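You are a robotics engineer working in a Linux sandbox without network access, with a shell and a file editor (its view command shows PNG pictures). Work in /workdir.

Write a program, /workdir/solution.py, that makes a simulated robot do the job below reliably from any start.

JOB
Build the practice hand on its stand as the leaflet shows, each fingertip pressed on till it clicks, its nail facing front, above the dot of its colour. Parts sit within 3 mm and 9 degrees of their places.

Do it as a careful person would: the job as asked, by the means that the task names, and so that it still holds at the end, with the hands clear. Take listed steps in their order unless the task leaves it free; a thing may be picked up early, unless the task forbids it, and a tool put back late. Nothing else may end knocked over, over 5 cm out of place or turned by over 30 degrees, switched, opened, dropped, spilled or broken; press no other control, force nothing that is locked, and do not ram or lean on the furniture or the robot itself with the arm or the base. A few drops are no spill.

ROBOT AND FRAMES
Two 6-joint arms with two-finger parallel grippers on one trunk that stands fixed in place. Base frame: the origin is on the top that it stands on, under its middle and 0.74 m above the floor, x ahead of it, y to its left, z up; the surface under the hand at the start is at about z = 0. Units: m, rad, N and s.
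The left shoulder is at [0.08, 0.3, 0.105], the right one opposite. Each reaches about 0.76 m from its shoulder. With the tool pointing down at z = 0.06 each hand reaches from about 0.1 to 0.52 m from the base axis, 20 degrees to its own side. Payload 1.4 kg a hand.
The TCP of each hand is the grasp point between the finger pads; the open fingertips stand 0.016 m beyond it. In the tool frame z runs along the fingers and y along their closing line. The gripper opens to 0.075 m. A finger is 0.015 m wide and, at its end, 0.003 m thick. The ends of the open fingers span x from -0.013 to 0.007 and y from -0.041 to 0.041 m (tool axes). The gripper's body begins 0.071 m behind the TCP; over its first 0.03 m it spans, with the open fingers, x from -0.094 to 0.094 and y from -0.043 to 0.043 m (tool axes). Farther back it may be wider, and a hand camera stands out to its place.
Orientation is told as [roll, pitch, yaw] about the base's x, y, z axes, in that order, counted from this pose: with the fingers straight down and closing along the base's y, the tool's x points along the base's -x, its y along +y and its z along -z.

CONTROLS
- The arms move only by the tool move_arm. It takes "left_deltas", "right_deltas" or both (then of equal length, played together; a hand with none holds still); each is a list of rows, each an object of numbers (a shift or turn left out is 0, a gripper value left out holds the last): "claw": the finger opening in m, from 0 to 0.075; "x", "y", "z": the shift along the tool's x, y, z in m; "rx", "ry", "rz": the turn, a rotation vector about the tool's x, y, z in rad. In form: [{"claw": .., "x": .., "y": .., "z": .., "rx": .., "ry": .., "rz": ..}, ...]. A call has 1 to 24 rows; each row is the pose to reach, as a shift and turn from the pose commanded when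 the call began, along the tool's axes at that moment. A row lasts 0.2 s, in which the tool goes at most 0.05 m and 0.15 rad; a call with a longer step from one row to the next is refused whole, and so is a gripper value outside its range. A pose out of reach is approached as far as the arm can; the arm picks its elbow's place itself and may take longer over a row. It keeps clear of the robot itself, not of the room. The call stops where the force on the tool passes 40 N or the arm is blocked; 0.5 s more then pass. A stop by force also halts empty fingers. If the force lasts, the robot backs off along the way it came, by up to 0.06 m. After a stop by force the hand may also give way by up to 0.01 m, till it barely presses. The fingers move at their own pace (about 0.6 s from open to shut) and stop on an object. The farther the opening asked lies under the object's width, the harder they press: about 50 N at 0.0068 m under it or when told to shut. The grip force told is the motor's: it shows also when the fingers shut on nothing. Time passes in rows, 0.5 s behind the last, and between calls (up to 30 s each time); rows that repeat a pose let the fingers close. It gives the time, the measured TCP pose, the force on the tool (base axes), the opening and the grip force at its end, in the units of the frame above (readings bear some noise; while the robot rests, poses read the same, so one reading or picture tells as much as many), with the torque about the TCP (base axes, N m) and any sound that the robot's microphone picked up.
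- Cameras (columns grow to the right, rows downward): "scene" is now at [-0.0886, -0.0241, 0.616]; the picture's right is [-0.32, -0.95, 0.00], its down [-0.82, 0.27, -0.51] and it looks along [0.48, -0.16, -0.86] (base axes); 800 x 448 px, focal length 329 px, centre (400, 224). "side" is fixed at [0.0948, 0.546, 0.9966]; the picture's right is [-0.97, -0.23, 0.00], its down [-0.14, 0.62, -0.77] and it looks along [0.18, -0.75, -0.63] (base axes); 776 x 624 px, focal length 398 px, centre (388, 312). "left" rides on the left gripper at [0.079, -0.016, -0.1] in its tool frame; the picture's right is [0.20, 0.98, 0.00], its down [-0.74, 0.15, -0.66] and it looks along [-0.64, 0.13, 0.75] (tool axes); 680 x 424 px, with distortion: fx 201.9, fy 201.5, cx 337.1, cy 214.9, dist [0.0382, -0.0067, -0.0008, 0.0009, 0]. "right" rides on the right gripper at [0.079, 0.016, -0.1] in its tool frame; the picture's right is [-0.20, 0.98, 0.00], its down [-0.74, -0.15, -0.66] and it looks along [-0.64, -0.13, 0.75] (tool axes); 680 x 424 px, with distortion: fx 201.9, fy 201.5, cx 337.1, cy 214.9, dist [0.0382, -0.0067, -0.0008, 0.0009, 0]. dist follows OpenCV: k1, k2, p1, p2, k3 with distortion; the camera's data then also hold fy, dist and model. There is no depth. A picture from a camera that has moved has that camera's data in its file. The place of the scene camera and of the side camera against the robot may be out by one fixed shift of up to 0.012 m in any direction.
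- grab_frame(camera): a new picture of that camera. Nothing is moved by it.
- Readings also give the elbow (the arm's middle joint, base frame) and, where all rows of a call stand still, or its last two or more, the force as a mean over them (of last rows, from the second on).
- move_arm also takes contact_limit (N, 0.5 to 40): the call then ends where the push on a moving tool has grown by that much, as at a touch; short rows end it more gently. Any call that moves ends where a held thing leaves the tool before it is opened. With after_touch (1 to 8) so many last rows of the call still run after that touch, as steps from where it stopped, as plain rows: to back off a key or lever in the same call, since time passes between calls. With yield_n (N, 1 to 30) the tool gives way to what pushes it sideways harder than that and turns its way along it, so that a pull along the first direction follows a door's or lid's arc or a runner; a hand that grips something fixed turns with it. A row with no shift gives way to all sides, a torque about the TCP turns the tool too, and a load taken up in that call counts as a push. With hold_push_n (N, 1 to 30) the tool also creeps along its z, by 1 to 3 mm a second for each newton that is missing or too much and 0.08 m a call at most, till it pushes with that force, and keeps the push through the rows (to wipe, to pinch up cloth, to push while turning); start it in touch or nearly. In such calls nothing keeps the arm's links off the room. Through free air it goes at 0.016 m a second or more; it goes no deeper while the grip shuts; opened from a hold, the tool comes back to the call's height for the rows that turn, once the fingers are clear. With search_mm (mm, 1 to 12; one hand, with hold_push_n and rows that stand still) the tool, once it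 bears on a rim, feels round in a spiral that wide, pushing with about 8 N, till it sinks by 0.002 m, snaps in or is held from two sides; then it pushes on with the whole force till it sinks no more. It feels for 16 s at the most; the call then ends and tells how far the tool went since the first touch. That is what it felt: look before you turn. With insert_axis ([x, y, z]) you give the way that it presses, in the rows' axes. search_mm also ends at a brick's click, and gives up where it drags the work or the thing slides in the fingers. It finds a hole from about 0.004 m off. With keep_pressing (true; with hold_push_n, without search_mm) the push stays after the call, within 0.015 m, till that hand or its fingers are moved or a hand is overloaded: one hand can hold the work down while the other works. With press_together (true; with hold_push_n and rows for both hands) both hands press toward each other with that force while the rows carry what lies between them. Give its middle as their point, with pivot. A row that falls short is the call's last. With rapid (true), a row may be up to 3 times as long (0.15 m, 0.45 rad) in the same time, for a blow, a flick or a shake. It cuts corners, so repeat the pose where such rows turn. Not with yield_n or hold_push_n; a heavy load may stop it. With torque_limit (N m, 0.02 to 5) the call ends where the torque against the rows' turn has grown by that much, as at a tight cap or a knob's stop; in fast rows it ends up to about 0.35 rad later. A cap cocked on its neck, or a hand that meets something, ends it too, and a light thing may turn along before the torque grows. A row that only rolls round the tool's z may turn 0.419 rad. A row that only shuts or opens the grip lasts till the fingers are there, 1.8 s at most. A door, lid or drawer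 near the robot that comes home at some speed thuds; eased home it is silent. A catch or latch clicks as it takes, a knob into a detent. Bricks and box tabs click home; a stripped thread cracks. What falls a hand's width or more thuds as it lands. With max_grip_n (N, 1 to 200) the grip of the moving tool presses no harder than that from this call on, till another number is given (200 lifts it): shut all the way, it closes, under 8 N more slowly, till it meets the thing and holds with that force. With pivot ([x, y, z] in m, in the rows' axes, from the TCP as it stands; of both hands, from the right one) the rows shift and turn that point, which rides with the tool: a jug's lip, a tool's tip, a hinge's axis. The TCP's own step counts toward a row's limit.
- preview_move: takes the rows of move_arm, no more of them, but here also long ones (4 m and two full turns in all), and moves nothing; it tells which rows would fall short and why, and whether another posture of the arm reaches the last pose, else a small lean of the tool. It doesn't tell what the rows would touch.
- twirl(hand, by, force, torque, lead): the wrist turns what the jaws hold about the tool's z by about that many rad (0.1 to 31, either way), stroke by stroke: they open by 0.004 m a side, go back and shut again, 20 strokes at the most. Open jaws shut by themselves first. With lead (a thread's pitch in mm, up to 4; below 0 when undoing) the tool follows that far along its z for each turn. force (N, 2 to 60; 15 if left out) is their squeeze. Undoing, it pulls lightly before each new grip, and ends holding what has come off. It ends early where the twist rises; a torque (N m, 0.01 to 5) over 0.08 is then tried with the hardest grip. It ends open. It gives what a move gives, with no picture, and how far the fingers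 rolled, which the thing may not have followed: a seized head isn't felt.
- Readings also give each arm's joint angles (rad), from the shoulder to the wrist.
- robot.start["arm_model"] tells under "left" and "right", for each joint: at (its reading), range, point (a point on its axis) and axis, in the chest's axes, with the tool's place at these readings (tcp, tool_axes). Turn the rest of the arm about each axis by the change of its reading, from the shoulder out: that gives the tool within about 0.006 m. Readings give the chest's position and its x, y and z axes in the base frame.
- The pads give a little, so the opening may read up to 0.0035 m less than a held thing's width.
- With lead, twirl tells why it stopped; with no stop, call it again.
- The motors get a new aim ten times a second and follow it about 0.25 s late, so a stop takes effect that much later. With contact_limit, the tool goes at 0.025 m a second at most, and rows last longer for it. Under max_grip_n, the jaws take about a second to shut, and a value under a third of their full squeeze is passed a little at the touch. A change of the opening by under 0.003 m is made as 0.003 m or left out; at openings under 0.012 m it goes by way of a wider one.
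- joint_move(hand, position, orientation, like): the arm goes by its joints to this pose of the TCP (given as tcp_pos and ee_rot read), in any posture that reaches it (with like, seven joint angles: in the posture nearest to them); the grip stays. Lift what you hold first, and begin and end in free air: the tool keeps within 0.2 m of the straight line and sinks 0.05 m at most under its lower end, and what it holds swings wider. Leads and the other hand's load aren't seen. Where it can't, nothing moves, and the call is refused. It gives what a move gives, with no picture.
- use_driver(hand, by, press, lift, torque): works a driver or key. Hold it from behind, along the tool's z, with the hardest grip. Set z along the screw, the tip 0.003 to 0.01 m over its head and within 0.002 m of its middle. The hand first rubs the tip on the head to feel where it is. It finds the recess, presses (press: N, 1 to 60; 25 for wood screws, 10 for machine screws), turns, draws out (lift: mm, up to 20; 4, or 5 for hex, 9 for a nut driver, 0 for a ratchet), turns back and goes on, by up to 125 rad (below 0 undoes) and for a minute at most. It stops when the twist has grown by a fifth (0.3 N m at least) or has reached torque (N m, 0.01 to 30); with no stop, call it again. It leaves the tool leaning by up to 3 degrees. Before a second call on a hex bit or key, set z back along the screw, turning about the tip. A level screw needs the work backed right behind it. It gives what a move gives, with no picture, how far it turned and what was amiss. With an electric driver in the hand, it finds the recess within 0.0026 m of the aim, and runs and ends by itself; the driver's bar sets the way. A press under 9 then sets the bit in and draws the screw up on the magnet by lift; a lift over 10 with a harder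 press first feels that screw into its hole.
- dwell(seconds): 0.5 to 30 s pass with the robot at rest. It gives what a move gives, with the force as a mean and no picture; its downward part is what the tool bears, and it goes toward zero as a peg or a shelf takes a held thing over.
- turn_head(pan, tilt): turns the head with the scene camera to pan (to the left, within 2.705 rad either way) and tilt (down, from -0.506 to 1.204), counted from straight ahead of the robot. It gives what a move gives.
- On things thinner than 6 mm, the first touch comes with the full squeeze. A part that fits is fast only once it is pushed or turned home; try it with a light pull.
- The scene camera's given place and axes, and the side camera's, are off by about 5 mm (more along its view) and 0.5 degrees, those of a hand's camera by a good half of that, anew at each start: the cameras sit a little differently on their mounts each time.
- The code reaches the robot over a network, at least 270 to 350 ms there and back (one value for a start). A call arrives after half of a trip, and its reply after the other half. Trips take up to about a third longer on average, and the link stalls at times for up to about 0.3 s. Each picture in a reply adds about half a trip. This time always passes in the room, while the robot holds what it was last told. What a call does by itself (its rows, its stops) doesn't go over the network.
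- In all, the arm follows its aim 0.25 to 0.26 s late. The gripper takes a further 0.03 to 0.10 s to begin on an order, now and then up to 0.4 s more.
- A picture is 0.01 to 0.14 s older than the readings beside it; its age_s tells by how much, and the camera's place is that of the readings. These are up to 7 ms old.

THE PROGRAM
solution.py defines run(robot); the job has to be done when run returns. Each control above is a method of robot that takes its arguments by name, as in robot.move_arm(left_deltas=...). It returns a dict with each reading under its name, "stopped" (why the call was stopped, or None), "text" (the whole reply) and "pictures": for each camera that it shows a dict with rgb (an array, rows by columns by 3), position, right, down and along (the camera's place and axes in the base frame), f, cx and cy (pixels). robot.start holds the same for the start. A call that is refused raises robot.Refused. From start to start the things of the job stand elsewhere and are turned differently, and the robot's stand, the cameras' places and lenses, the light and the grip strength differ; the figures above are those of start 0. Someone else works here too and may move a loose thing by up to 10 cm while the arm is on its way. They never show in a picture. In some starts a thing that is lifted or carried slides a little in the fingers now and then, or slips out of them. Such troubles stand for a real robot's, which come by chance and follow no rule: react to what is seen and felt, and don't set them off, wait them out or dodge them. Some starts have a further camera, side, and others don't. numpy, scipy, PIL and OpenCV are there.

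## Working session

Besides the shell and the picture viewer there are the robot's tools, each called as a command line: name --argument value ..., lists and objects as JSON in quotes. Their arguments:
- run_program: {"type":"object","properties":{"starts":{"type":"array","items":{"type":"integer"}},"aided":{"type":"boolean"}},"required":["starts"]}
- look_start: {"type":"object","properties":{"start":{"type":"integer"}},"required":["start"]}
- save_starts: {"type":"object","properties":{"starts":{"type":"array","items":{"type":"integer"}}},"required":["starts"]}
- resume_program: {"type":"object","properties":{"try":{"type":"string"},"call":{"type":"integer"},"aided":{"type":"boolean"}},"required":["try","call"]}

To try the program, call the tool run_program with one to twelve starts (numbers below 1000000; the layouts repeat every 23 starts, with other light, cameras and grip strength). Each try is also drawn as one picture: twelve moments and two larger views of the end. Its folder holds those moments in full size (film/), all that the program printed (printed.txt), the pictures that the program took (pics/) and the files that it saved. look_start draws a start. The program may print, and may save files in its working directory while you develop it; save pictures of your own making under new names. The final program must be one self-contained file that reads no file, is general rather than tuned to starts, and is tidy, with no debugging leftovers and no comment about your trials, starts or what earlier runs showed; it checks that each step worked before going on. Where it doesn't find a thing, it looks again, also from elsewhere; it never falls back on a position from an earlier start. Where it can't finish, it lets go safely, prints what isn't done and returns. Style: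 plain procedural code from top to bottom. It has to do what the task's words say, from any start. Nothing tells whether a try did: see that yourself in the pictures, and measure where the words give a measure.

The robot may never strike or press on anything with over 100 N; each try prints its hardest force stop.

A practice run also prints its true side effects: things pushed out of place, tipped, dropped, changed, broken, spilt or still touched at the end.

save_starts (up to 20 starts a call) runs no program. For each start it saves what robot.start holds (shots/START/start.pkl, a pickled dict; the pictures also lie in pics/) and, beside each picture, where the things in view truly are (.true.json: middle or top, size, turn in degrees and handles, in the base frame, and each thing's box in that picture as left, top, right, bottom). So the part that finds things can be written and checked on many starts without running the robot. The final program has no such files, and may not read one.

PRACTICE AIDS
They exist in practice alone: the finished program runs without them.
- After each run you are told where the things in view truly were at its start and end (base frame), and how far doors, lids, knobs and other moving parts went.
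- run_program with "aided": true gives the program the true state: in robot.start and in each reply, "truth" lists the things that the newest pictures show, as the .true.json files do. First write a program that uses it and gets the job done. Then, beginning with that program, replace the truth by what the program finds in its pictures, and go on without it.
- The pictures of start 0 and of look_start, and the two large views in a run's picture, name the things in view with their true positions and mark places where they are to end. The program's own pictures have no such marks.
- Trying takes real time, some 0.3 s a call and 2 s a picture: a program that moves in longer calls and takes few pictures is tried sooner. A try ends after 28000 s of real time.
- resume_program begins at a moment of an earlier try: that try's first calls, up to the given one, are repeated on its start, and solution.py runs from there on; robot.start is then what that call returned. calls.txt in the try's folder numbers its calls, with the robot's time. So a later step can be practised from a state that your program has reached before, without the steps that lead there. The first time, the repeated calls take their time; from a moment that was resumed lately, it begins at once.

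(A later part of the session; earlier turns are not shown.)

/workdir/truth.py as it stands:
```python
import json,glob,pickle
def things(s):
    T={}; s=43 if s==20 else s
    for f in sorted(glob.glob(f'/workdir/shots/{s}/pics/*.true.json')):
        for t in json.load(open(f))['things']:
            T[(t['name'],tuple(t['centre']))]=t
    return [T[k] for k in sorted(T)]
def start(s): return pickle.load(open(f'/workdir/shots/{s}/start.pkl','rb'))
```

```bash
cd /workdir; sed -n 402,480p runs/047_start121/log.txt | cut -c1-240; ls runs/047_start121/pics | wc -l; ls runs/047_start121/film; ls runs/047_start121/*.png runs/*.png 2>/dev/null | tail
```

```text
PLAN yellow tip R t-0 p-0 Nup > L t55 p180 SEAT 8.7 cpu 137 call 701
  look 166 <lambda>? finr 94 yelw 55 
  look 167 grasp? finr 92 yelw 54 
    trim 0 -0.5 0.5 -0.5 -1.9 -5.3 2.6
  look 168 grasp finr 96 yelw 62 
    trim 0 -0.1 0.3 -0.4 -0.0 1.2 2.6
  look 169 grasp finr 95 yelw 56 | -0.0 0.1 0.1 -2.5 4.1 4.1
   grasped F 1 -1 0 gap 15.1 of 15.0
  look 170 lift? finr 93 yelw 63 | -0.1 -0.0 0.0 -4.0 8.4 5.5
  look 171 check? palh 66 yelw 66 | -0.0 0.1 0.1 1.4 4.1 8.8
  look 172 land palh 64 yelw 68 | 0.0 0.0 -0.0 -1.4 1.2 -0.6
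    trim 1 1.1 0.0 -1.0 -9.1 3.9 -1.5
  look 173 land palh 69 yelw 66 | 0.1 -0.0 -0.0 -2.9 -2.3 2.1
    trim 0 0.9 0.5 0.7 -1.0 4.6 1.3
   land 0.0 0.0 : 0.7 0.7 0.6 2.0 4.2 2.6 F -0 -2 1 gap 14.8
  look 174 let_go? palh 54 yelw 67 
RESULT yellow tip Nup False 1.2 -1.3 0.1 0.1 -0.8 -26.8 cpu 139 call 729
PLAN yellow tip L t55 p180 SEAT 5.3 cpu 140 call 729
  look 175 <lambda>? leae 47 sta 45 palh 80 wri 89 pal 72 redi 68 pint 64 yelw 68 teat 65 blut 73 
  look 176 grasp? leae 41 sta 59 palh 72 wri 85 pal 81 thu 74 redi 88 yelw 67 teat 73 blut 81 
    trim 0 -0.7 -0.1 0.2 -3.9 -2.2 1.6
  look 177 grasp leae 43 palh 86 redi 82 yelw 67 teat 70 
    trim 0 -0.6 -0.3 -0.5 2.8 -2.5 3.4
  look 178 grasp leae 42 palh 82 redi 82 yelw 62 teat 69 | 0.1 0.5 0.2 -0.3 -1.3 0.9
   grasped F -1 -1 -0 gap 15.1 of 15.0
  look 179 lift? leae 42 sta 56 palh 68 redi 78 pint 81 yelw 70 teat 63 | 0.2 -0.0 -0.1 -5.1 2.7 7.6
  look 180 check? finr 95 pint 54 yelw 45 teat 71 | 0.1 -0.1 -0.0 -5.7 0.7 0.6
  look 181 check? finr 96 pint 54 yelw 46 teat 70 | 0.1 -0.0 -0.0 -2.7 1.0 -0.4
   search yellow tip 14 False
   search yellow tip 50 0.42 False
  look 182 land finr 96 redi 45 pint 64 yelw 45 teat 70 | 0.0 -0.0 0.0 -1.1 3.2 -0.1
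    trim 4 -0.1 -0.4 -2.4 14.7 -23.0 -30.2
  look 183 land finr 92 redi 42 pint 53 yelw 47 teat 65 | 0.1 -0.0 -0.0 -1.8 -0.5 1.5
    trim 2 0.1 -0.4 -2.5 12.1 -24.6 -25.1
   land 0.0 0.0 : -0.4 -0.1 -2.2 10.1 -21.2 -27.5 F -6 8 -6 gap 14.8
   push 1.8 2N : -0.4 -0.2 6.4 -16.6 7.0 -26.7 F 6 -8 8 gap 14.8
   push wiggle 1.5 : -0.3 0.2 6.3 -14.9 7.6 -27.2 F 3 -4 4 gap 14.8
   push 1.3 2N : -0.1 0.2 6.2 -15.5 7.0 -27.3 F 6 -9 8 gap 14.8
   push wiggle 2.5 : 0.0 1.0 6.1 -11.6 5.5 -28.1 F 3 -2 3 gap 14.8
   push 1.1 2N : 0.1 -0.2 6.0 -14.8 9.0 -28.2 F 4 -5 5 gap 14.8
   push wiggle 3.5 : 4.1 -2.9 6.6 -20.7 2.6 -21.0 F 0 -0 2 gap 14.8
  look 184 land finr 91 redi 56 pint 57 yelw 40 teat 44 | 0.1 -0.1 0.1 -4.9 0.1 -0.1
    trim 4 0.8 0.3 -0.4 20.1 -19.2 -51.4
  look 185 land finr 93 redi 47 pint 50 yelw 25 teat 28 | -0.0 -0.0 -0.0 -1.4 0.1 1.2
    trim 2 0.6 0.3 2.4 16.4 -14.4 -40.1
   land 0.0 0.0 : -10.4 -11.3 1.0 -34.0 32.8 -39.2 F -3 4 -2 gap 14.8
  look 186 land finr 96 pint 70 yelw 27 teat 0 | 0.2 -0.3 5.7 -4.1 -1.5 -4.0
    trim 4 -0.3 0.6 2.6 16.8 -25.9 -39.8
  look 187 land finr 95 redi 57 pint 74 yelw 26 teat 36 | -0.4 -0.1 0.1 -2.6 0.6 -4.9
    trim 2 -0.7 -0.1 -1.1 16.1 -35.0 -41.7
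   land -0.4 -1.3 : -2.7 -0.4 -5.4 20.3 -40.9 -43.6 F -5 5 -3 gap 14.8
  look 188 engaged finr 91 redi 41 pint 49 yelw 26 | 0.3 0.0 0.1 -0.5 5.9 0.0
   engaged -2.7 -0.4 3.6 20.3 -40.9 -43.6 seen -1.6 -1.4 3.9 16.4 -30.5 -42.5
   push 1.6 5N : 7.8 7.4 -15.7 40.3 -57.0 -39.2 F 3 -6 5 gap 14.8
   push -17.7 6.5N : 7.6 2.0 -45.5 37.5 -77.5 -24.5 F 5 -7 5 gap 14.8
   push -47.5 8N : 1.3 -3.2 -50.4 -20.6 -14.7 -16.5 F 3 -3 11 gap 14.8
   push -52.4 9.5N : 0.6 -1.6 -55.6 -18.3 -10.5 -12.8 F 3 -2 11 gap 14.8
   push -57.6 11N : -1.0 -1.0 -57.9 -21.2 -2.4 -12.9 F 1 -1 11 gap 14.8
   push -59.9 12.5N : -0.6 -0.4 -60.0 -19.2 -2.8 -16.1 F 0 -0 13 gap 14.8
   push -62.0 14N : -0.8 -0.3 -62.3 -17.1 -1.0 -16.9 F 0 -2 14 gap 14.8
   push -64.3 15.5N : -1.2 0.2 -63.0 -16.7 2.7 -20.3 F 1 -0 18 gap 14.8
   push -65.0 17N : -1.3 0.9 -63.3 -15.8 1.0 -20.7 F 1 0 19 gap 14.8
   push -65.3 18.5N : -0.3 0.3 -64.4 -14.2 0.3 -20.1 F -0 1 19 gap 14.8
   push -66.4 20N : -0.3 0.7 -64.2 -14.5 0.9 -20.5 F 0 -0 21 gap 14.8
   push -66.2 21.5N : -0.3 0.6 -64.5 -13.8 2.7 -22.0 F 0 -0 23 gap 14.8
   push -66.5 23N : -0.7 0.2 -69.0 -8.1 -4.4 -22.0 F -1 -1 23 gap 14.8
   push -71.0 24.5N : -0.9 -0.1 -69.4 -9.9 -2.6 -20.2 F 1 -1 27 gap 14.8
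   push -71.4 26N : -0.6 -0.1 -69.1 -12.5 3.2 -21.6 F 1 -2 29 gap 14.8
   push -71.1 27.5N : -1.1 -0.1 -69.2 -13.1 3.0 -20.4 F -1 1 28 gap 14.8
   ! call 807 move_arm stopped in row 3 (left hand): the arm was blocked (hand on something outside); the commanded pose is now the measured one ['stopped in row 3 (left hand): the arm was blocked (hand on something outside); the commanded 
TROUBLE RuntimeError('the move was stopped (stopped in row 3 (left hand): the arm was blocked (hand on something outside); the commanded pose is now the measured one)') work:110>build:83>move_part:83>move_part:69>press:90>press:214>push:160
  look 189 let_go? leae 10 sta 94 finr 92 wri 87 pal 68 redi 56 pint 27 yelw 0 
TROUBLE RuntimeError('the yellow tip is not where it was') let_go:230>make_sure:18 cpu 145 call 812
CHECK missing ['yellow tip'] cpu 148 call 846
CHECK missing ['yellow tip'] cpu 153 call 852
IDENT None [ 0.135 -0.019  0.012] 4  cpu 163 call 864
IDENT None [ 0.674 -0.436  0.018] 4  cpu 168 call 877
IDENT None [ 0.613 -0.448  0.085] 4  cpu 173 call 888
CHECK missing ['long finger', 'yellow tip'] cpu 179 call 919
870
00_0s.png
01_65s.png
02_206s.png
03_340s.png
04_654s.png
05_1004s.png
06_1380s.png
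07_1700s.png
08_2328s.png
09_2875s.png
10_3723s.png
11_3997s.png
runs/047_start121/film.png
```

```bash
cd /workdir; cat t28.py; sed -n 1,80p xl.py
```

```text
exec(open('/workdir/rs.py').read())
run=sys.argv[1]; name=sys.argv[2]; ims=[]; R=int(os.environ.get('R',45))
for n in sys.argv[3:]:
    job,h,sh=load_view(run,int(n)); v=view_of(job,sh); placed=scene_in_camera(job,h); order=known(job); L={}
    for nm in order:
        l=trace(v,placed,order.index(nm),1.2)
        if l: l['weight']=nearest_steps(l,np.zeros(len(l['uv'])),1.2)[1]; L[nm]=l
    c=pixels(v,carry(inverse(v['camera'])@where(job,name),SHAPES[name]['centre']))
    ims.append(draw(v,L,225/R,(c[0]-R,c[1]-R,2*R,2*R),n))
tile(ims,min(3,len(ims)),'v/a.png')
"experiment helpers: logging wrappers"
import sys; sys.path.insert(0,'/workdir')
exec(open('/workdir/dv.py').read())
import truth as TR
NV=[0]; CALLS=[0]; T0=time.process_time()
class Spy:
    def __init__(s,r): s.r=r; s.start=r.start; s.Refused=r.Refused; s.lastpic=None; s.truth=None
    def __getattr__(s,k):
        f=getattr(s.r,k)
        def g(**a):
            CALLS[0]+=1; r=f(**a)
            if k=='grab_frame': s.lastpic=r['pictures'][a['camera']]; s.truth=r.get('truth')
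            else:
                extra=[l for l in r['text'].split('\n') if l and not l.startswith(('left_','right_','chest','clock','head','right joints allow','left joints allow','stops so far'))]
                if extra or r['stopped']: print('   ! call',CALLS[0],k,r['stopped'],extra)
            return r
        return g
def state(job): return deepcopy({k:v for k,v in job.items() if k not in('robot','reading')})
def mm(v): return ' '.join('%.1f'%(x*1e3) for x in v)
def short(n): return n[:3]+n[5:6].strip()
def jpg(p): return dict(p,rgb=cv2.imencode('.png',p['rgb'])[1])
def terr(job,name):
    "error of a held part against the truth, relative to a plate in view"
    T=job['robot'].truth or []
    for ref in('stand','finger holder','palm holder'):
        r=[t for t in T if TN.get(t['name'])==ref]; c=[t for t in T if TN.get(t['name'])==name or TN.get(t['name'])=='finger' and name in('ring finger','index finger')]
        if r and c:
            P=where(job,ref); H=SHAPES[name]['hull']; mid=(H.min(0)+H.max(0))/2; est=carry(inverse(P)@where(job,name),mid)
            if norm(est[:2])>.17: continue
            Q=pose(turn(EZ*r[0]['yaw']*DEG),[*r[0]['centre'][:2],PLATES[ref]*MM]); t=min(c,key=lambda t:norm(carry(inverse(Q),np.array(t['centre']))-est))
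            R=(inverse(P)@where(job,name))[:3,:3]; yaw=(np.arctan2(R[1,0],R[0,0])/DEG-(t['yaw']-r[0]['yaw'])+90)%180-90
            return ' ERR %s tilt %.0f/%d yaw %.0f'%(mm(est-carry(inverse(Q),np.array(t['centre']))),np.arccos(R[2,2])/DEG,t['tilt'],yaw)
    return ''
_look=look
def look(job,hand,names=None,tries=1,tag=''):
    before={n:inverse(camera_of(job,hand))@where(job,n) for n in known(job)}; pre=state(job)
    v=_look(job,hand,names,tries); NV[0]+=1; os.makedirs('views',exist_ok=True)
    held=job['arms'][hand]['holds']; f=sys._getframe(1)
    tag=tag or (f.f_back.f_code.co_name+'?' if f.f_code.co_name in('make_sure','check_hold') else f.f_code.co_name)
    print('  look',NV[0],tag,' '.join('%s %.0f'%(short(n),100*x['support']) for n,x in v['lines'].items() if len(x['uv'])>25),'' if held is None else '| '+mm(offset(before[held],inverse(v['camera'])@where(job,held)))+terr(job,held))
    cv2.imwrite('views/%03d.jpg'%NV[0],draw(v,v['lines'],3,(200,70,280,220),'%d %s'%(NV[0],tag)))
    pickle.dump(dict(pic=jpg(job['robot'].lastpic),state=state(job),pre=pre,hand=hand,tag=tag),open('views/%03d.pkl'%NV[0],'wb'))
    return v
def checkpoint(job,name,**more):
    pickle.dump((state(job),more),open(f'cp_{name}.pkl','wb')); 
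def resume(robot,path):
    job,more=pickle.load(open(path,'rb')); job['robot']=Spy(robot); note(job,robot.start if 'right_tcp_pos' in robot.start else robot.dwell(seconds=.5)); return job,more
def desc(G): return 't%.0f p%.0f'%(np.degrees(np.arctan2((-G[2,0]),-G[2,2])),np.degrees(np.arctan2(-G[0,1],G[1,1])))
def pdesc(p): return 'stud' if p['final'] and p['cost'] else 'SEAT' if p['final'] else str(p['on'])[:1]+('sock' if p['socket'] else 'up' if p['seat'][2,2]>.9 else 'lie')
def F(job,h):
    r=job['reading']; return np.array(r.get(h+'_mean force',r[h+'_wrist_force']))
def FT(job,h): return 'F '+' '.join('%.0f'%x for x in F(job,h))+' gap %.1f'%(job['arms'][h]['gap']*1e3)
def start_of(robot): return int(os.getcwd().split('start')[-1])
def wrap(name,after):
    f=globals()[name]
    def g(*a,**k):
        c=CALLS[0]; r=f(*a,**k); after(r,CALLS[0]-c,*a,**k); return r
    g.__name__=name; globals()[name]=g
def cpu(): return 'cpu %.0f call %d'%(time.process_time()-T0,CALLS[0])
wrap('trim',lambda r,c,job,h,rid,goal,*a,**k:print('    trim',c,mm(offset(goal,where(job,h)@rid))))
wrap('land',lambda r,c,job,h,n,on,S,depth,play,aside=np.zeros(3):print('   land',mm(aside[:2]),':',mm(misfit(job,n,on,S)-np.eye(6)[2]*depth),FT(job,h)))
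wrap('push',lambda r,c,job,h,n,on,S,st:print('   push','wiggle %g'%st[0][2] if len(st)>8 else '%.1f %gN'%(st[-1][0]*1e3,st[-1][1]),':',mm(r),FT(job,h)))
wrap('let_go',lambda r,c,job,h,n,pl:print('RESULT',n,pdesc(pl),n in job['done'],mm(offset(SEATS[n][1] if pl['final'] else pl['seat'],job['things'][n]['pose'])),cpu()))
wrap('plan_moves',lambda P,c,job,n:print('PLAN',n,' > '.join(h[0].upper()+' '+desc(g['tool'])+' '+pdesc(p) for h,g,p in P)+' %.1f'%P[0][2]['total'] if P else 'NONE',cpu()))
wrap('identify',lambda n,c,job,spot,shots:print('IDENT',n,spot['middle'],len(shots),'' if n is None else 'tilt %.0f'%(np.arccos(where(job,n)[2,2])/DEG),cpu()))
wrap('search_near',lambda r,c,job,v,n,fr,sp,*a:print('   search',n,*a,r))
wrap('check_things',lambda r,c,job,shots,n:print('CHECK missing',missing(job),cpu()))
wrap('grasp',lambda r,c,job,h,n,g:print('   grasped',FT(job,h),'of %.1f'%(g['width']*1e3)))
wrap('shove',lambda r,c,job,n:print('PLAN shoved',n,where(job,n)[:3,3],cpu()))
def attempt(step,*d):
    try: step(*d)
    except Exception as e:
        import traceback; tb=traceback.extract_tb(e.__traceback__)
        print('TROUBLE',repr(e),'>'.join('%s:%d'%(f.name,f.lineno) for f in tb if f.name not in('g','attempt','require')),cpu()); NT[0]+=1
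        if NT[0]>MAXT or 'robot' in type(e).__module__.lower() and 'Refused' not in repr(e): raise SystemExit
        return False
    return True
NT=[0]; MAXT=8
_new_job=new_job
def new_job(robot): return _new_job(Spy(robot))
```

```bash
cd /workdir; export OMP_NUM_THREADS=1 OPENBLAS_NUM_THREADS=1; R=100 python3 t28.py 047_start121 'yellow tip' 182 183 184 185 186 187 188 189
```

```text
(no output)
```

View /workdir/v/a.png

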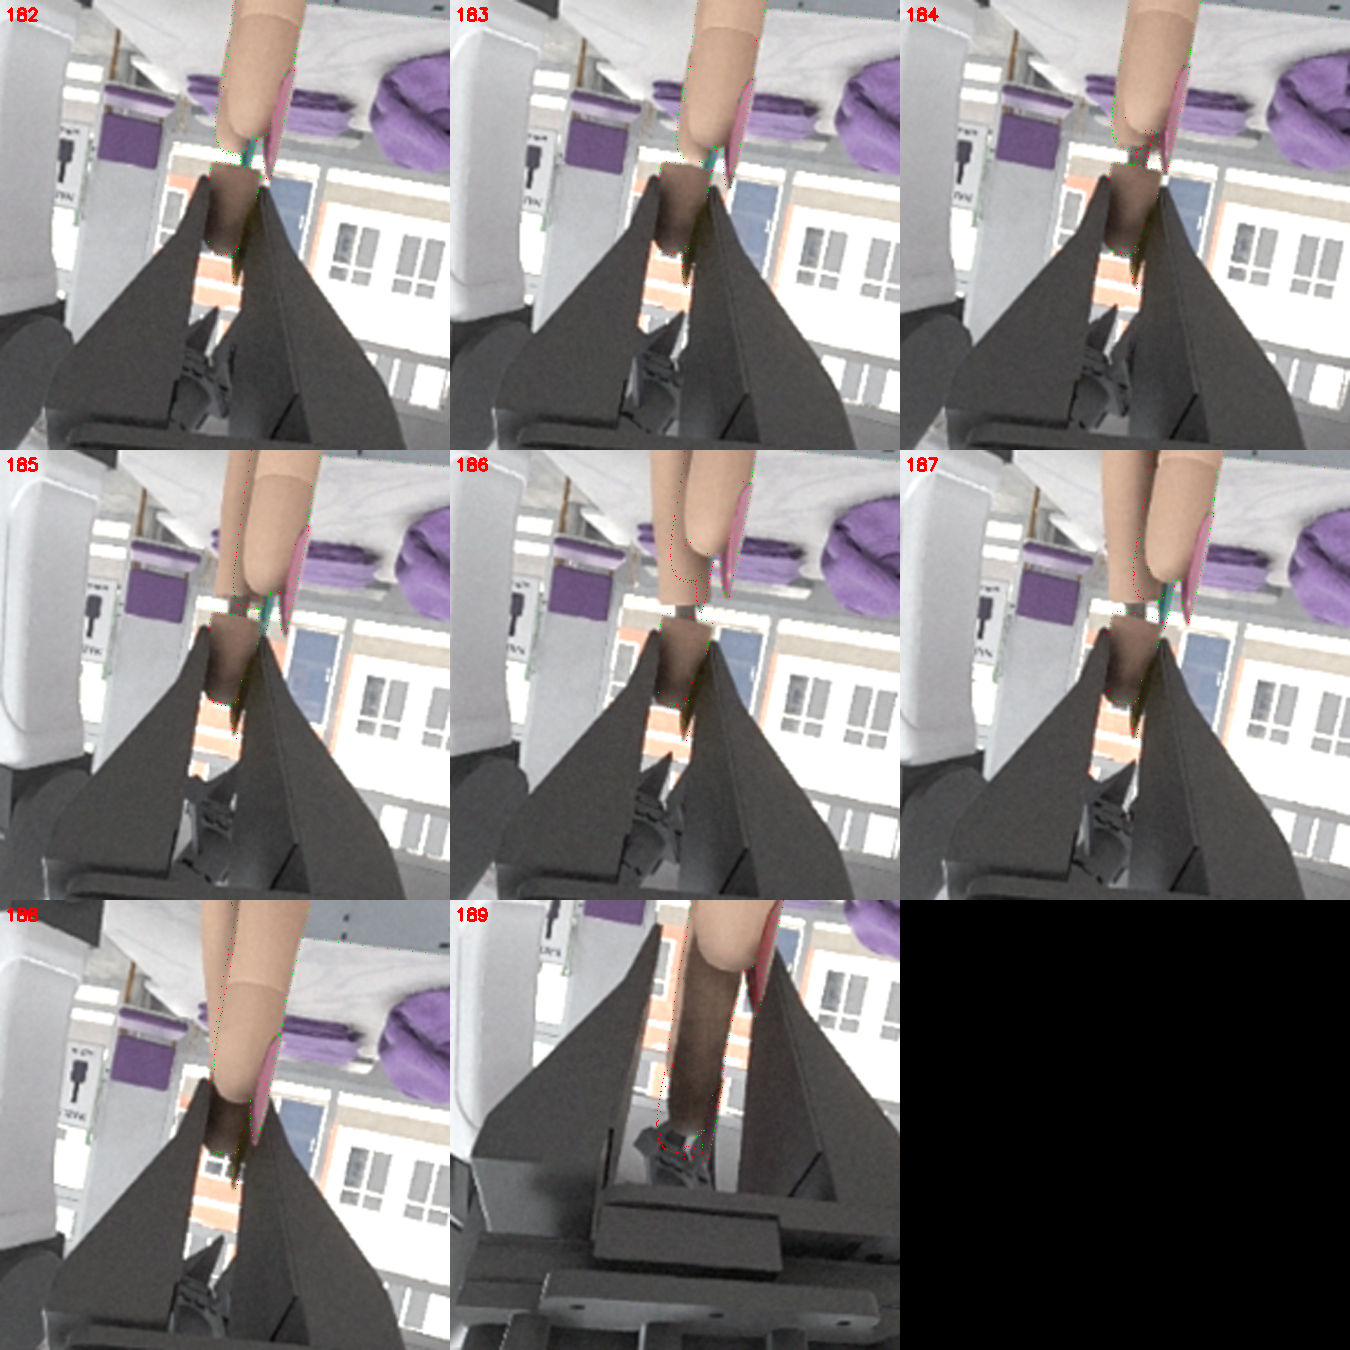

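```bash
cd /workdir; cat > t50.py <<'EOF'
import glob,re
rows=[]
for f in sorted(glob.glob('runs/0[34]*/log.txt')):
    if int(f[5:8])<36: continue
    cur=None; seq=[]
    for l in open(f):
        if l.startswith('PLAN'):
            cur=l if (' tip ' in l and re.search(r'tip [LR] t\S+ p\S+ (SEAT|stud)',l)) else None; seq=[]
        elif cur:
            m=re.match(r'\s+land .*: (\S+) (\S+) (\S+)',l)
            if m: seq.append('L%.1f'%(float(m[3])+9))
            m=re.match(r'\s+push (wiggle \S+|\S+ 2N) : (\S+) (\S+) (\S+)',l)
            if m: seq.append(('w' if 'wig' in m[1] else 'p')+m[4])
            m=re.match(r'\s+engaged (\S+) (\S+) (\S+)',l)
            if m: seq.append('E'+m[3])
            if l.startswith(('RESULT','TROUBLE')):
                rows.append((f[5:-8],cur.split()[1],' '.join(seq),l[:6])); cur=None
import collections
print(len(rows))
for r in rows:
    if r[2].count(' ')>2 or r[3]!='RESULT': print(r)
import numpy as np
E=[float(re.search(r'E(\S+)',r[2])[1]) for r in rows if 'E' in r[2]]; print(np.percentile(E,[0,5,25,50,75,95,100]))
EOF
python3 t50.py | cut -c1-250; grep -n "def peg_of" -A8 src/e_shapes.py
```

```text
138
('038_start13', 'yellow', 'L8.4 L7.0 p5.3 E5.3', 'RESULT')
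('038_start16', 'red', 'L7.6 L6.7 p4.4 E4.4', 'RESULT')
('038_start7', 'teal', 'L7.7 L7.0 p5.2 E5.2', 'RESULT')
('044_start15', 'red', 'L8.3 L6.6 p4.7 E4.7', 'RESULT')
('044_start18', 'red', 'L5.1 E5.1', 'TROUBL')
('044_start18', 'pink', 'L8.8 L8.9 L5.8 E5.8', 'RESULT')
('044_start20', 'blue', 'L7.6 L6.4 p5.8 E5.8', 'RESULT')
('044_start20', 'teal', 'L7.9 L6.2 p5.2 E5.2', 'RESULT')
('044_start21', 'pink', 'L8.0 L7.1 p5.6 E5.6', 'RESULT')
('044_start22', 'red', 'L4.0', 'TROUBL')
('044_start5', 'teal', 'L6.8 p6.3 w6.0 E6.0', 'RESULT')
('044_start8', 'red', 'L6.4 p6.2 w6.2 p6.2 w4.4 E4.4', 'RESULT')
('044_start8', 'yellow', 'L6.9 p6.2 w5.9 E5.9', 'RESULT')
('045_start12', 'teal', 'L8.1 L6.6 p5.8 E5.8', 'RESULT')
('045_start28', 'teal', 'L7.8 L7.4 p5.8 E5.8', 'RESULT')
('045_start28', 'yellow', 'L7.5 L6.2 L5.3 E5.3', 'RESULT')
('045_start37', 'blue', '', 'TROUBL')
('045_start37', 'teal', 'L7.2 p6.0 p5.5 E5.5', 'RESULT')
('045_start41', 'yellow', 'L7.2 p4.3 E4.3', 'TROUBL')
('046_start66', 'yellow', 'L7.9 L7.0 p6.0 w5.9 E5.9', 'RESULT')
('047_start116', 'red', 'L7.1 p5.4 E5.4', 'TROUBL')
('047_start121', 'blue', 'L8.6 L8.4 L8.5 L6.9 p5.8 E5.8', 'RESULT')
('047_start121', 'pink', 'L8.0 L7.2 p6.7 w6.6 p6.3 w6.1 p5.9 E5.9', 'RESULT')
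('047_start121', 'yellow', 'L6.8 p6.4 w6.3 p6.2 w6.1 p6.0 w6.6 L10.0 L3.6 E3.6', 'TROUBL')
('047_start123', 'red', 'L8.4 L6.6 p6.1 w6.5 p6.5 w5.8 E5.8', 'RESULT')
('047_start123', 'yellow', 'L7.0 p6.2 w5.6 E5.6', 'RESULT')
('047_start126', 'red', 'L6.7 p6.0 E6.0', 'TROUBL')
('047_start126', 'pink', 'L6.4 p6.1 w6.4 p5.8 E5.8', 'RESULT')
('047_start128', 'blue', 'L6.8 p5.8 E5.8', 'TROUBL')
('047_start128', 'pink', '', 'TROUBL')
('047_start128', 'yellow', 'L8.7 L9.4 L9.3 L7.1 p6.7 w6.5 p6.3 w6.0 E6.0', 'RESULT')
('047_start135', 'teal', 'L7.0 p6.2 w6.2 p6.1 w5.8 E5.8', 'RESULT')
('047_start135', 'pink', 'L7.0 p6.1 w5.8 E5.8', 'RESULT')
('047_start135', 'yellow', 'L6.8 p6.1 w5.4 E5.4', 'RESULT')
('047_start137', 'yellow', 'L7.5 L7.0 p6.2 w6.1 p5.9 E5.9', 'RESULT')
('047_start137', 'teal', 'L7.0 p4.9 E4.9', 'TROUBL')
[2.4   4.1   5.025 5.4   5.8   5.935 7.2  ]
43:def peg_of(name):
44-    return STUD if name in TIPS else PEG if name in FINGERS else PALM_TENON if name == 'palm' else WRIST_TENON
45-
46-
47-def alike(name, T):
48-    """The poses in which a part looks and fits as it does at T."""
49-    return [T] if name in TIPS or name == 'palm' else [T, T @ spin(EZ, np.pi)]
50-
51-
```

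```bash
cd /workdir; cat src/e_shapes.py; cat rs.py; sed -n 80,200p xl.py; cat old/stub_full.py
```

```text
# ---------------------------------------------------------------- the things of the job (mm)
# A part's origin lies where it rests on its seat; z is up, -y its front, +x the thumb's side.
# A loft is a stack of rounded rectangles, each given as: z, half length, half width, corner radius, x, y.

FINGERS = {'thumb': (30, 10.75), 'index finger': (50, 9.0), 'long finger': (62, 9.0), 'ring finger': (50, 9.0), 'little finger': (34, 8.0)}
TIPS = {'red tip': (RED, 9.6), 'pink tip': (PINK, 8.1), 'yellow tip': (YELLOW, 8.1), 'teal tip': (TEAL, 8.1), 'blue tip': (BLUE, 7.67)}
PLATES = {'leaflet': 24, 'stand': 24, 'finger holder': 16, 'palm holder': 20}
HOLDERS = ('finger holder', 'palm holder')
SOCKETS = dict(zip(FINGERS, [(61, 0, 50), (33, 0, 82), (11, 0, 82), (-11, 0, 82), (-33, 0, 82)]))
FINGER_GIRTH = [(0, 0.94), (0.1, 0.975), (0.33, 0.942), (0.58, 0.985), (0.85, 0.9), (1, 0.862)]
OVAL = 0.947
TIP_GIRTH = [(0, 0.978), (6, 0.995), (12, 0.993), (18, 0.935), (23, 0.765), (25.5, 0.52), (26.9, 0.11)]
NAIL = [(9, 3.0, -7.9, 0.55), (11, 5.95, -7.75, 1.9), (18, 7.05, -7.7, 3.05), (26, 6.65, -7.3, 2.65), (32, 4.95, -7.0, 1.25), (35, 2.5, -6.7, 0.2), (36, 0.8, -6.8, 0.2)]
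WRIST = [(0, 28.8, 19.65), (1.5, 29.9, 20.45), (10.6, 29.15, 19.8), (22.2, 27.8, 18.85), (32.7, 27.6, 17.8), (42, 27.9, 17.0)]
PALM = [(0, 27.6, 16.9, 0), (5.7, 29.6, 16.75, 0.1), (19.2, 35.5, 16.4, 1.6), (40.4, 41.05, 15.6, 0), (61.7, 45.05, 14.9, 0), (79.8, 45.9, 12.9, 0.1), (82, 43.3, 10.7, 0)]
THUMB_BALL = [(8, 9.4, 9.4, 26.0), (17.3, 17.05, 14.9, 33.9), (32, 17.8, 14.0, 51.2), (42.2, 14.8, 12.6, 57.8), (50, 11.1, 10.9, 61.0)]
# Pegs: half length, half width, height; the holes for them are a little wider, and both are chamfered.
WRIST_TENON, PALM_TENON, PEG, STUD = (14.95, 9.95, -16), (13.9, 6.95, -20), (5.15, 4.0, -14), (3.85, 2.9, 9)
HOLE_PLAY, HOLE_CHAMFER, PEG_CHAMFER = 0.33, 1.0, 0.7
# A jaw's cross sections: z, x of its back and front edge, thickness at the back and at the front.
JAW = np.array([(-66, -94, 7, 14, 26), (-49, -94, 6, 12, 26.5), (-36, -65, 6, 9, 20), (-27, -50, 6, 7, 15.5), (-9, -27, 6, 4.5, 6.5), (16, -6.5, 5, 2.8, 2.8)])

# Each part's place in the finished hand, in the leaflet's order: what it sits on, and where.
SEATS = {'wrist': ('stand', shift(0, 8 * MM, 0)), 'palm': ('wrist', shift(0, 0, 42 * MM)),
         **{name: ('palm', shift(*np.array(at) * MM)) for name, at in SOCKETS.items()},
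         **{tip: (finger, shift(0, 0, FINGERS[finger][0] * MM)) for tip, finger in zip(TIPS, FINGERS)}}
# Where the parts are kept, unless they have been left lying about.
STORES = {'wrist': ('palm holder', shift(0, -55 * MM, 0)), 'palm': ('palm holder', shift(-12.6 * MM, 50 * MM, 4 * MM)),
          **{name: ('finger holder', shift(x * MM, 50 * MM, 2 * MM)) for name, x in zip(FINGERS, (-39, 78, 39, -78, 0))},
          **{name: ('finger holder', shift(x * MM, -50 * MM, 0)) for name, x in zip(TIPS, (0, 39, -78, 78, -39))}}


def loft(rows, x=0.0, y=0.0, z=0.0):
    return np.array([(*row, 0, 0)[:6] for row in rows], float) + [z, 0, 0, 0, x, y]


def oblong(z, a, b, x=0.0, y=0.0):
    return ring(z, a, b, 0.3, x, y, n=1)


def peg_of(name):
    return STUD if name in TIPS else PEG if name in FINGERS else PALM_TENON if name == 'palm' else WRIST_TENON


def alike(name, T):
    """The poses in which a part looks and fits as it does at T."""
    return [T] if name in TIPS or name == 'palm' else [T, T @ spin(EZ, np.pi)]


def peg(size, z=0.0):
    a, b, height = size
    c = np.sign(height) * PEG_CHAMFER
    return STEEL, loft(sorted([(0, a, b, 1.0), (height - c, a, b, 1.0), (height, a - abs(c), b - abs(c), 0.4)]), z=z)


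def hole(size, around, x, y, z):
    play = 2 * HOLE_PLAY if around == GREY else HOLE_PLAY
    a, b, facing = size[0] + play, size[1] + play, 1 if size[2] < 0 else -1
    return [(HOLE, around, oblong(z - facing * HOLE_CHAMFER, a, b, x, y)[::facing], 1),
            (HOLE, around, oblong(z, a + HOLE_CHAMFER, b + HOLE_CHAMFER, x, y)[::facing], -1)]


def built(lofts, marks=(), extra=(), facets=6):
    pieces = [(colour, np.vstack([ring(*row, n=facets if row[3] > 2 else 2) for row in rows[k:k + 2]]))
              for colour, rows in lofts if colour is not None for k in range(len(rows) - 1)]
    shape = solid(pieces + list(extra), marks)
    shape['lofts'] = [rows * MM for _, rows in lofts]
    for key, points in (('hull', shape['bulk']), ('coloured', np.vstack([points for colour, points in pieces + list(extra) if colour != STEEL]))):
        shape[key] = points[ConvexHull(points).vertices]
    shape['blur'] = np.diag(np.r_[[0.12 * MM] * 3, [0.15 * MM / shape['radius']] * 3] ** 2)
    return shape


def stand_shape():
    marks = hole(WRIST_TENON, PURPLE, 0, 8, 0) + [(WHITE, PURPLE, oblong(0, 71.1, 12.1, 0, -36), 0)]
    marks += [(colour, WHITE, ring(0, 8.5, 8.5, 8.5, x, -36), 0) for (colour, _), (x, _, _) in zip(TIPS.values(), SOCKETS.values())]
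    return built([(PURPLE, loft([(-22, 75, 55, 12.2), (-1, 75, 55, 12.2), (0, 74, 54, 11.2)]))], marks)


def on_leaflet(points):
    """Points of the sheet (x, height) on its leaning board; its drawing of the stand's dots lies where the stand has them."""
    return np.c_[points[:, 0], 0.528 * points[:, 1] - 0.040, points[:, 1]]


def leaflet_shape():
    marks = [(colour, WHITE, on_leaflet(ring(0, 8, 7, 7, x, 7)), 0) for (colour, _), x in zip(TIPS.values(), (57, 32, 12, -8.5, -29))]
    marks += [(PURPLE, WHITE, on_leaflet(ring(0, 68.5, 44.5, 9, 1.5, 37.5)), 0)]
    drawn_stand = np.array([(-45, -9), (29, -16), (45, 2), (45, 9), (-27, 16), (-45, 0)])
    marks += [(PURPLE, WHITE, on_leaflet((size * drawn_stand + at) * MM), 0)
              for size, *at in ((1, -275, 149), (1.08, -175.5, 126.5), (0.84, -73.5, 122), (0.85, -149, 4), (0.6, -274.5, -1.5))]
    shape = built([(WHITE, loft([(-24, 210, 97, 1, -123, 44.4), (241, 210, 3, 1, -123, 90.4)]))], marks)
    return dict(shape, blur=np.diag(doubt(2, 1) ** 2))


def holder_shape(name):
    kept = {part: T[:2, 3] / MM for part, (on, T) in STORES.items() if on == name}
    pins = [(GREY, loft([(0, 2.6, 1.8, 0.5), (7, 2.6, 1.8, 0.5)], *at)) for part, at in kept.items() if part in TIPS]
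    holes = [mark for part, at in kept.items() if part not in TIPS for mark in hole(peg_of(part), GREY, *at, 0)]
    return built([(GREY, loft([(0.8 - PLATES[name], 100, 120, 10), (0, 100, 120, 10)]))] + pins, holes)


def wrist_shape():
    return built([(SKIN, loft([(z, a, b, b * 0.999) for z, a, b in WRIST])), peg(WRIST_TENON)], hole(PALM_TENON, SKIN, 0, 0, 42))


def palm_shape():
    lofts = [(SKIN, loft([(z, a, b, b * 0.985, x) for z, a, b, x in rows])) for rows in (PALM, THUMB_BALL)]
    return built(lofts + [peg(PALM_TENON)], [mark for at in SOCKETS.values() for mark in hole(PEG, SKIN, *at)])


def finger_shape(length, girth):
    body = loft([(t * length, girth * s, girth * s * OVAL, girth * s * OVAL) for t, s in FINGER_GIRTH])
    return built([(SKIN, body), peg(PEG), peg(STUD, length)], facets=5)


def tip_shape(colour, girth):
    body = loft([(z, 8 * s, 8 * s * OVAL, 8 * s * OVAL) for z, s in TIP_GIRTH]) * np.r_[1, [girth / 8] * 5]
    t = np.array([-1, -1, -0.67, -0.33, 0, 0.33, 0.67, 1, 1])
    back = np.r_[0.6, np.zeros(7), 0.6]
    nail = np.vstack([np.c_[t * w * girth / 8, (y + curl * t * t + back) * girth / 8, z + 0 * t] for z, w, y, curl in NAIL]) * MM
    nail_room = loft([(z, w, 0.45 * w, 0.45 * w, 0, y + 0.45 * w) for z, w, y, _ in NAIL]) * np.r_[1, [girth / 8] * 5]
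    return built([(SKIN, body), (None, nail_room)], hole(STUD, SKIN, 0, 0, 0), [(colour, nail)], facets=5)


def jaw_shape(side):
    rims = [np.array([(back, 0, z), (front, 0, z), (back, thin, z), (front, thick, z)]) * [MM, side * MM, MM] for z, back, front, thin, thick in JAW]
    return solid([(DARK, np.vstack(rims[k:k + 2])) for k in range(len(rims) - 1)])


SHAPES = {'leaflet': leaflet_shape(), 'stand': stand_shape(), 'finger holder': holder_shape('finger holder'), 'palm holder': holder_shape('palm holder'),
          'wrist': wrist_shape(), 'palm': palm_shape(), **{name: finger_shape(*size) for name, size in FINGERS.items()},
          **{name: tip_shape(*look) for name, look in TIPS.items()}}
JAWS = {side: jaw_shape(side) for side in (-1, 1)}
GRIPPER = solid([(DARK, np.array([(x, y, z) for x in (-94, 9) for y in (-65, 65) for z in (-61, -200)]) * MM)])
"shots from a run's pics"
exec(open('/workdir/t16.py').read().split("if __name__")[0])
def shots_of(run,lo,hi,job):
    grabs=[int(l.split()[0]) for l in open(f'runs/{run}/calls.txt') if 'grab_frame' in l]
    files=sorted(glob.glob(f'runs/{run}/pics/*.png')); files=[f for f in files if not os.path.basename(f).startswith('000')]
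    assert len(files)==len(grabs),(len(files),len(grabs))
    out=[]
    for c,f in zip(grabs,files):
        if lo<=c<=hi:
            p=json.load(open(f[:-3]+'json')); p['rgb']=cv2.imread(f)[:,:,::-1].copy(); h=f.split('_')[-1][:-4]
            read=backward(FOOT[h],camera_as_told(p)@inverse(MOUNT[h]))
            out.append(dict(hand=h,picture=p,stance=dict(read=read,sag=sag(read),way=np.zeros(6),gap=job['arms'][h]['gap'])))
    return out
def show(job,shots,path,n=3,z=1,crop=None):
    ims=[]
    for v in revisit(job,shots):
        fork=dict(job,**deepcopy({k:job[k] for k in('arms','things','cov')})); fit_view(fork,v); ims.append(draw(v,v['lines'],z,crop,' '.join('%s %.0f'%(k[:3],100*l['support']) for k,l in v['lines'].items() if k in PLATES)))
    tile(ims,n,path)
def load_view(run,n,key='state'):
    d=pickle.load(open(f'runs/{run}/views/{n:03d}.pkl','rb')); job=d[key]; p=dict(d['pic'],rgb=cv2.imdecode(d['pic']['rgb'],1))
    return job,d['hand'],dict(hand=d['hand'],picture=p,stance=stance(job,d['hand']))
def last_view(run): return max(int(os.path.basename(f)[:3]) for f in glob.glob(f'runs/{run}/views/*.pkl'))
def last_cp(run,k=-1): return pickle.load(open(sorted(glob.glob(f'runs/{run}/cp_*.pkl'),key=lambda f:int(f.split('cp_')[1][:-4]))[k],'rb'))
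def why(job,hand,q,balls=None):
    "what limits the room at q"
    gap=job['arms'][hand]['gap'] if balls is None else balls; load=load_of(job,hand); balls=np.vstack([gripper_balls(hand,gap),load])
    obs=surroundings(job,hand); foot=foot_of(job,hand); q=q[None]
    names=['room']*len(job['room'])+[n for n in known(job) if not rides_on(job,n,hand)]
    links,placed=arm_balls(foot,q),balls_at(forward(foot,q),balls); out={'robot':round(room_in_robot(hand,q-misreading(job['arms'][hand]),gap,load)[0]*1e3,1)}
    for n,o in zip(names,obs):
        for t,b in(('grip',placed),('link',links)):
            c=clearance([o],b)[0]
            if c<.03: out[n+'/'+t]=min(out.get(n+'/'+t,99),round(c*1e3,1))
    for t,b in(('grip',placed),('link',links)):
        c=(b[...,2]-b[...,3]-sample(job['clutter'],b[...,:2]/CELL+50)).min()
        if c<.03: out['clutter/'+t]=round(c*1e3,1)
    return round(room_for(job,hand,q,gap,load,obs)[0]*1e3,1),q[0].round(2),{k:float(v) for k,v in out.items()}
def cmap(job,path):
    im=cv2.resize((job['clutter']/.2*255).astype(np.uint8),None,fx=8,fy=8,interpolation=cv2.INTER_NEAREST); im=cv2.cvtColor(im,cv2.COLOR_GRAY2BGR)
    for n in known(job):
        p=carry(where(job,n),SHAPES[n]['hull'])[:,:2]/CELL*8+404
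        cv2.polylines(im,[cv2.convexHull(p.astype(np.int32))],True,(0,255,0) if n in PLATES else (0,160,255),1)
    for f in (*FOOT.values(),np.eye(4)): cv2.circle(im,tuple((f[:2,3]/CELL*8+404).astype(int)),20,(255,0,0),1)
    im=im[::-1,300:]
    if path: cv2.imwrite(path,im)
    return im
def new_job(robot): return _new_job(Spy(robot))
_mp=move_part
def move_part(job,hand,name,grip,place):
    checkpoint(job,'%d'%CALLS[0],move=(hand,name,grip,place)); _mp(job,hand,name,grip,place)
_ov=overview
def overview(job):
    checkpoint(job,'%d'%CALLS[0]); sh=_ov(job); pickle.dump((state(job),[dict(s,picture=jpg(s['picture'])) for s in sh]),open('survey%d.pkl'%job['surveys'],'wb')); return sh
_press=press
def press(job,hand,name):
    on,S=SEATS[name]; a=misfit(job,name,on,S); fork=dict(job,**deepcopy({k:job[k] for k in('arms','things','cov','random')})); shake(fork,on); look(fork,hand,tag='engaged'); print('   engaged',mm(a),'seen',mm(misfit(fork,name,on,S)))
    _press(job,hand,name)
def logged(main):
    def run(robot):
        out=sys.stdout; sys.stdout=open('log.txt','w',buffering=1)
        try: main(robot)
        except SystemExit: pass
        except Exception:
            import traceback; traceback.print_exc(file=sys.stdout)
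        print('END',cpu()); sys.stdout=out
    return run
exec(open('/workdir/xl.py').read())
run=logged(run)
```

```bash
cd /workdir; grep -n -A48 "PLAN red tip L t35" runs/047_start116/log.txt | cut -c1-170; grep -n -A42 "PLAN red tip R t30 p-0 SEAT 2.3" runs/047_start126/log.txt | cut -c1-170
```

```text
179:PLAN red tip L t35 p-0 SEAT 3.5 cpu 118 call 356
180-  look 90 <lambda>? finr 92 redi 62 pint 43 yelw 68 teat 34 blut 63 
181-  look 91 grasp? finr 70 redi 48 pint 32 yelw 62 teat 32 blut 55 
182-    trim 1 0.3 0.1 0.4 9.3 1.6 -3.2
183-  look 92 grasp finr 81 redi 54 pint 12 yelw 63 teat 23 blut 47 
184-    trim 1 -0.4 0.3 -0.6 -0.4 -6.6 -4.9
185-  look 93 grasp finr 83 redi 47 yelw 56 blut 41 | 0.1 0.8 0.3 -10.5 -3.2 0.5
186-   grasped F -0 -0 0 gap 17.4 of 18.0
187-  look 94 lift? finr 86 redi 67 yelw 48 blut 63 | -0.0 -0.0 0.0 -7.1 -4.9 2.9
188-  look 95 check? leae 57 finr 84 palh 86 pal 62 lonf 47 rinf 44 redi 56 | -0.1 -0.1 -0.2 -4.1 -0.1 -5.2
189-  look 96 check? leae 56 finr 90 palh 88 pal 65 lonf 50 rinf 50 redi 57 | -0.0 -0.1 -0.0 -3.4 -0.8 -0.9
190-   search red tip 14 False
191-  look 97 land leae 55 sta 92 finr 87 palh 90 pal 63 lonf 33 rinf 41 lite 20 redi 39 | 0.0 -0.1 0.0 -2.7 -1.7 -0.5
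192-    trim 1 0.1 -0.1 0.3 3.2 1.7 13.1
193-  look 98 land leae 57 sta 96 finr 95 palh 87 pal 78 lonf 44 rinf 54 lite 38 | -0.0 -0.0 0.0 -1.1 -0.1 -1.2
194-    trim 0 -0.0 0.2 1.3 -0.3 -0.3 10.9
195-   land -0.0 0.0 : 0.2 -0.6 -1.9 10.2 0.5 9.3 F 1 0 1 gap 17.4
196-   push 2.1 2N : 0.4 -1.0 5.4 -10.6 -9.4 8.8 F 0 -4 7 gap 17.3
197-  look 99 engaged leae 60 sta 92 finr 90 palh 95 pal 70 rinf 60 lite 48 | 0.0 -0.0 0.0 -1.1 -1.2 -0.6
198-   engaged 0.4 -1.0 5.4 -10.6 -9.4 8.8 seen -0.7 0.1 5.7 -10.4 -22.4 20.3
199-   push 3.4 5N : 0.4 -0.9 5.1 -9.6 -10.6 8.3 F 1 -5 9 gap 17.3
200-   push 3.1 6.5N : 0.4 -0.8 5.0 -8.6 -12.1 7.7 F 2 -3 9 gap 17.3
201-   push 3.0 8N : 0.8 -0.0 5.1 -11.7 -11.7 9.0 F 1 -5 12 gap 17.3
202-   push 3.1 9.5N : 0.7 -0.2 4.9 -11.2 -13.3 5.7 F 2 -3 12 gap 17.3
203-   push 2.9 11N : -0.1 -0.2 5.0 -10.9 -10.8 5.5 F 2 -4 15 gap 17.3
204-   push 3.0 12.5N : -0.5 0.2 5.1 -12.1 -8.8 7.0 F 2 -3 16 gap 17.3
205-   push 3.1 14N : -0.6 0.1 5.0 -11.7 -7.5 7.6 F 1 -3 17 gap 17.3
206-   push 3.0 15.5N : -0.5 0.3 5.1 -12.9 -7.2 9.1 F 1 -4 18 gap 17.3
207-   push 3.1 17N : -0.4 0.4 4.6 -15.7 -5.8 8.3 F 1 -4 20 gap 17.3
208-   push 2.6 18.5N : -1.2 0.1 4.2 -16.5 -5.5 6.4 F 2 -2 20 gap 17.3
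209-   push 2.2 20N : -2.3 0.3 3.1 -21.8 4.0 7.9 F 1 -2 21 gap 17.4
210-   push 1.1 21.5N : -1.9 0.3 2.0 -17.3 5.6 9.5 F 1 -1 24 gap 17.4
211-   push 0.0 23N : -2.7 0.1 1.2 -13.5 5.5 7.5 F 2 -2 25 gap 17.4
212-   push -0.8 24.5N : -2.9 -0.2 1.0 -19.6 6.3 8.5 F 1 -4 28 gap 17.4
213-   push -1.0 26N : -2.8 -0.4 0.8 -20.1 9.2 9.6 F 1 -2 28 gap 17.4
214-   push -1.2 27.5N : -3.0 -0.4 0.8 -18.9 7.1 8.9 F 2 -2 31 gap 17.4
215-   push -1.2 29N : -2.6 -0.2 0.8 -21.1 9.9 8.7 F 2 -3 33 gap 17.4
216-   push -1.2 30.5N : -2.7 -0.2 0.8 -20.7 10.8 9.4 F 2 -2 34 gap 17.4
217-   push -1.2 32N : -2.9 -0.4 0.9 -21.9 9.7 8.9 F 3 -3 36 gap 17.4
218-TROUBLE RuntimeError('the red tip does not click') work:110>build:83>move_part:83>move_part:69>press:90>press:215 cpu 122 call 406
219-  look 100 let_go? leae 56 sta 94 finr 84 palh 87 pal 68 rinf 66 lite 65 redi 46 
220-RESULT red tip SEAT False -0.0 -0.1 2.7 -40.5 -2.3 4.5 cpu 122 call 410
221-CHECK missing [] cpu 125 call 443
222-CHECK missing [] cpu 129 call 448
223-PLAN red tip L t15 p-0 SEAT 2.2 cpu 131 call 448
224-  look 101 <lambda>? leae 47 sta 74 finr 93 palh 77 pal 82 ind 68 lonf 73 redi 44 yelw 83 
225-  look 102 grasp? leae 49 sta 78 finr 95 palh 84 wri 77 pal 73 ind 44 lonf 64 rinf 64 lite 52 redi 20 pint 84 yelw 77 blut 78 
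226-    trim 0 -0.4 -0.2 0.6 -6.9 1.6 0.9
227-  look 103 grasp leae 51 sta 81 finr 96 palh 86 wri 76 pal 73 thu 74 ind 47 lonf 46 rinf 47 lite 55 redi 19 yelw 80 blut 66 
301:PLAN red tip R t30 p-0 SEAT 2.3 cpu 446 call 730
302-  look 130 <lambda>? leae 26 finr 87 redi 62 pint 65 teat 56 blut 31 
303-  look 131 grasp? leae 5 finr 77 redi 59 pint 60 teat 60 
304-    trim 1 0.1 -0.2 -0.8 -3.1 -2.3 3.1
305-  look 132 grasp finr 72 redi 51 pint 79 teat 59 
306-    trim 0 0.6 0.4 -0.9 0.8 -0.5 0.7
307-  look 133 grasp finr 69 redi 58 pint 84 teat 56 | 0.1 -0.9 0.4 -21.6 -2.8 4.6
308-   grasped F 1 1 0 gap 17.7 of 18.0
309-  look 134 lift? leae 0 finr 85 redi 57 pint 75 teat 62 | 0.0 0.2 0.1 1.7 -8.9 2.0
310-  look 135 check? leae 51 sta 93 palh 86 thu 77 rinf 56 redi 50 | -0.1 0.0 0.1 -3.9 -2.4 2.2
311-  look 136 check? leae 52 sta 92 palh 86 thu 71 rinf 66 redi 49 | -0.1 -0.0 0.1 -2.8 -4.6 -0.2
312-   search red tip 14 False
313-  look 137 land leae 50 palh 87 pal 68 lonf 53 rinf 69 lite 48 | -0.0 0.0 0.0 -0.3 -0.2 0.6
314-    trim 4 -0.5 -0.0 0.9 -11.2 34.6 -21.3
315-  look 138 land leae 51 palh 83 pal 73 lonf 53 rinf 64 lite 42 | -0.0 0.0 0.0 1.1 -0.4 0.9
316-    trim 1 -0.2 -0.3 -0.9 -12.8 36.7 -27.5
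317-   land -0.0 0.0 : 0.7 -0.1 -2.3 -10.8 34.2 -28.4 F -0 -1 -0 gap 17.5
318-   push 1.7 2N : 0.9 1.6 6.0 15.3 -9.6 -26.5 F 3 7 7 gap 17.5
319-  look 139 engaged leae 51 palh 81 pal 70 lonf 49 rinf 57 lite 58 | 0.0 -0.0 0.0 0.0 -0.0 0.0
320-   engaged 0.9 1.6 6.0 15.3 -9.6 -26.5 seen 0.2 -0.1 6.0 14.6 -21.3 -33.0
321-   push 4.0 5N : 1.1 2.0 6.0 16.4 -10.8 -25.7 F 2 3 5 gap 17.5
322-   push 4.0 6.5N : 0.8 1.9 5.9 14.8 -8.6 -25.8 F 2 5 7 gap 17.5
323-   push 3.9 8N : -0.6 0.2 5.5 12.5 -2.5 -25.5 F 2 4 8 gap 17.5
324-   push 3.5 9.5N : -0.7 -0.4 4.9 12.3 -1.5 -26.2 F 3 7 11 gap 17.5
325-   push 2.9 11N : -0.0 -0.7 4.1 8.7 -4.3 -28.3 F 3 7 13 gap 17.5
326-   push 2.1 12.5N : -0.3 -0.4 4.1 8.9 -3.6 -28.7 F 2 4 10 gap 17.5
327-   push 2.1 14N : -0.2 -0.5 3.4 7.5 -4.4 -27.8 F 3 5 13 gap 17.5
328-   push 1.4 15.5N : 1.7 -0.4 2.3 6.9 -12.4 -31.7 F 3 6 15 gap 17.5
329-   push 0.3 17N : 2.6 -0.1 1.6 10.6 -16.7 -32.0 F 4 6 17 gap 17.5
330-   push -0.4 18.5N : 2.1 0.2 0.5 8.7 -15.3 -30.0 F 3 5 17 gap 17.5
331-   push -1.5 20N : 1.7 -0.3 -0.2 9.5 -14.7 -28.3 F 4 6 19 gap 17.5
332-   push -2.2 21.5N : 1.7 -0.1 -0.5 9.8 -14.9 -29.1 F 3 4 19 gap 17.5
333-   push -2.5 23N : 1.7 -0.2 -0.7 10.4 -14.1 -29.3 F 4 5 21 gap 17.5
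334-   push -2.7 24.5N : 1.5 -0.3 -0.7 9.8 -15.2 -30.0 F 4 6 24 gap 17.5
335-   push -2.7 26N : 1.4 -0.3 -0.7 10.2 -15.3 -30.2 F 4 6 25 gap 17.5
336-   push -2.7 27.5N : 1.7 -0.2 -1.1 10.8 -14.2 -28.4 F 4 5 26 gap 17.5
337-   push -3.1 29N : 1.7 -0.2 -3.8 7.3 -9.8 -30.1 F 4 6 27 gap 17.5
338-   push -5.8 30.5N : 1.6 -0.2 -4.7 8.6 -10.8 -29.7 F 4 7 30 gap 17.5
339-   push -6.7 32N : 1.6 -0.2 -4.8 8.9 -12.7 -29.8 F 4 7 32 gap 17.5
340-TROUBLE RuntimeError('the red tip does not click') work:110>build:83>move_part:83>move_part:69>press:90>press:215 cpu 448 call 778
341-  look 140 let_go? leae 52 sta 98 palh 83 pal 72 lonf 59 rinf 58 lite 42 redi 85 
342-RESULT red tip SEAT False -0.0 0.1 3.1 -13.4 -15.2 -3.0 cpu 449 call 782
343-CHECK missing [] cpu 451 call 815
```

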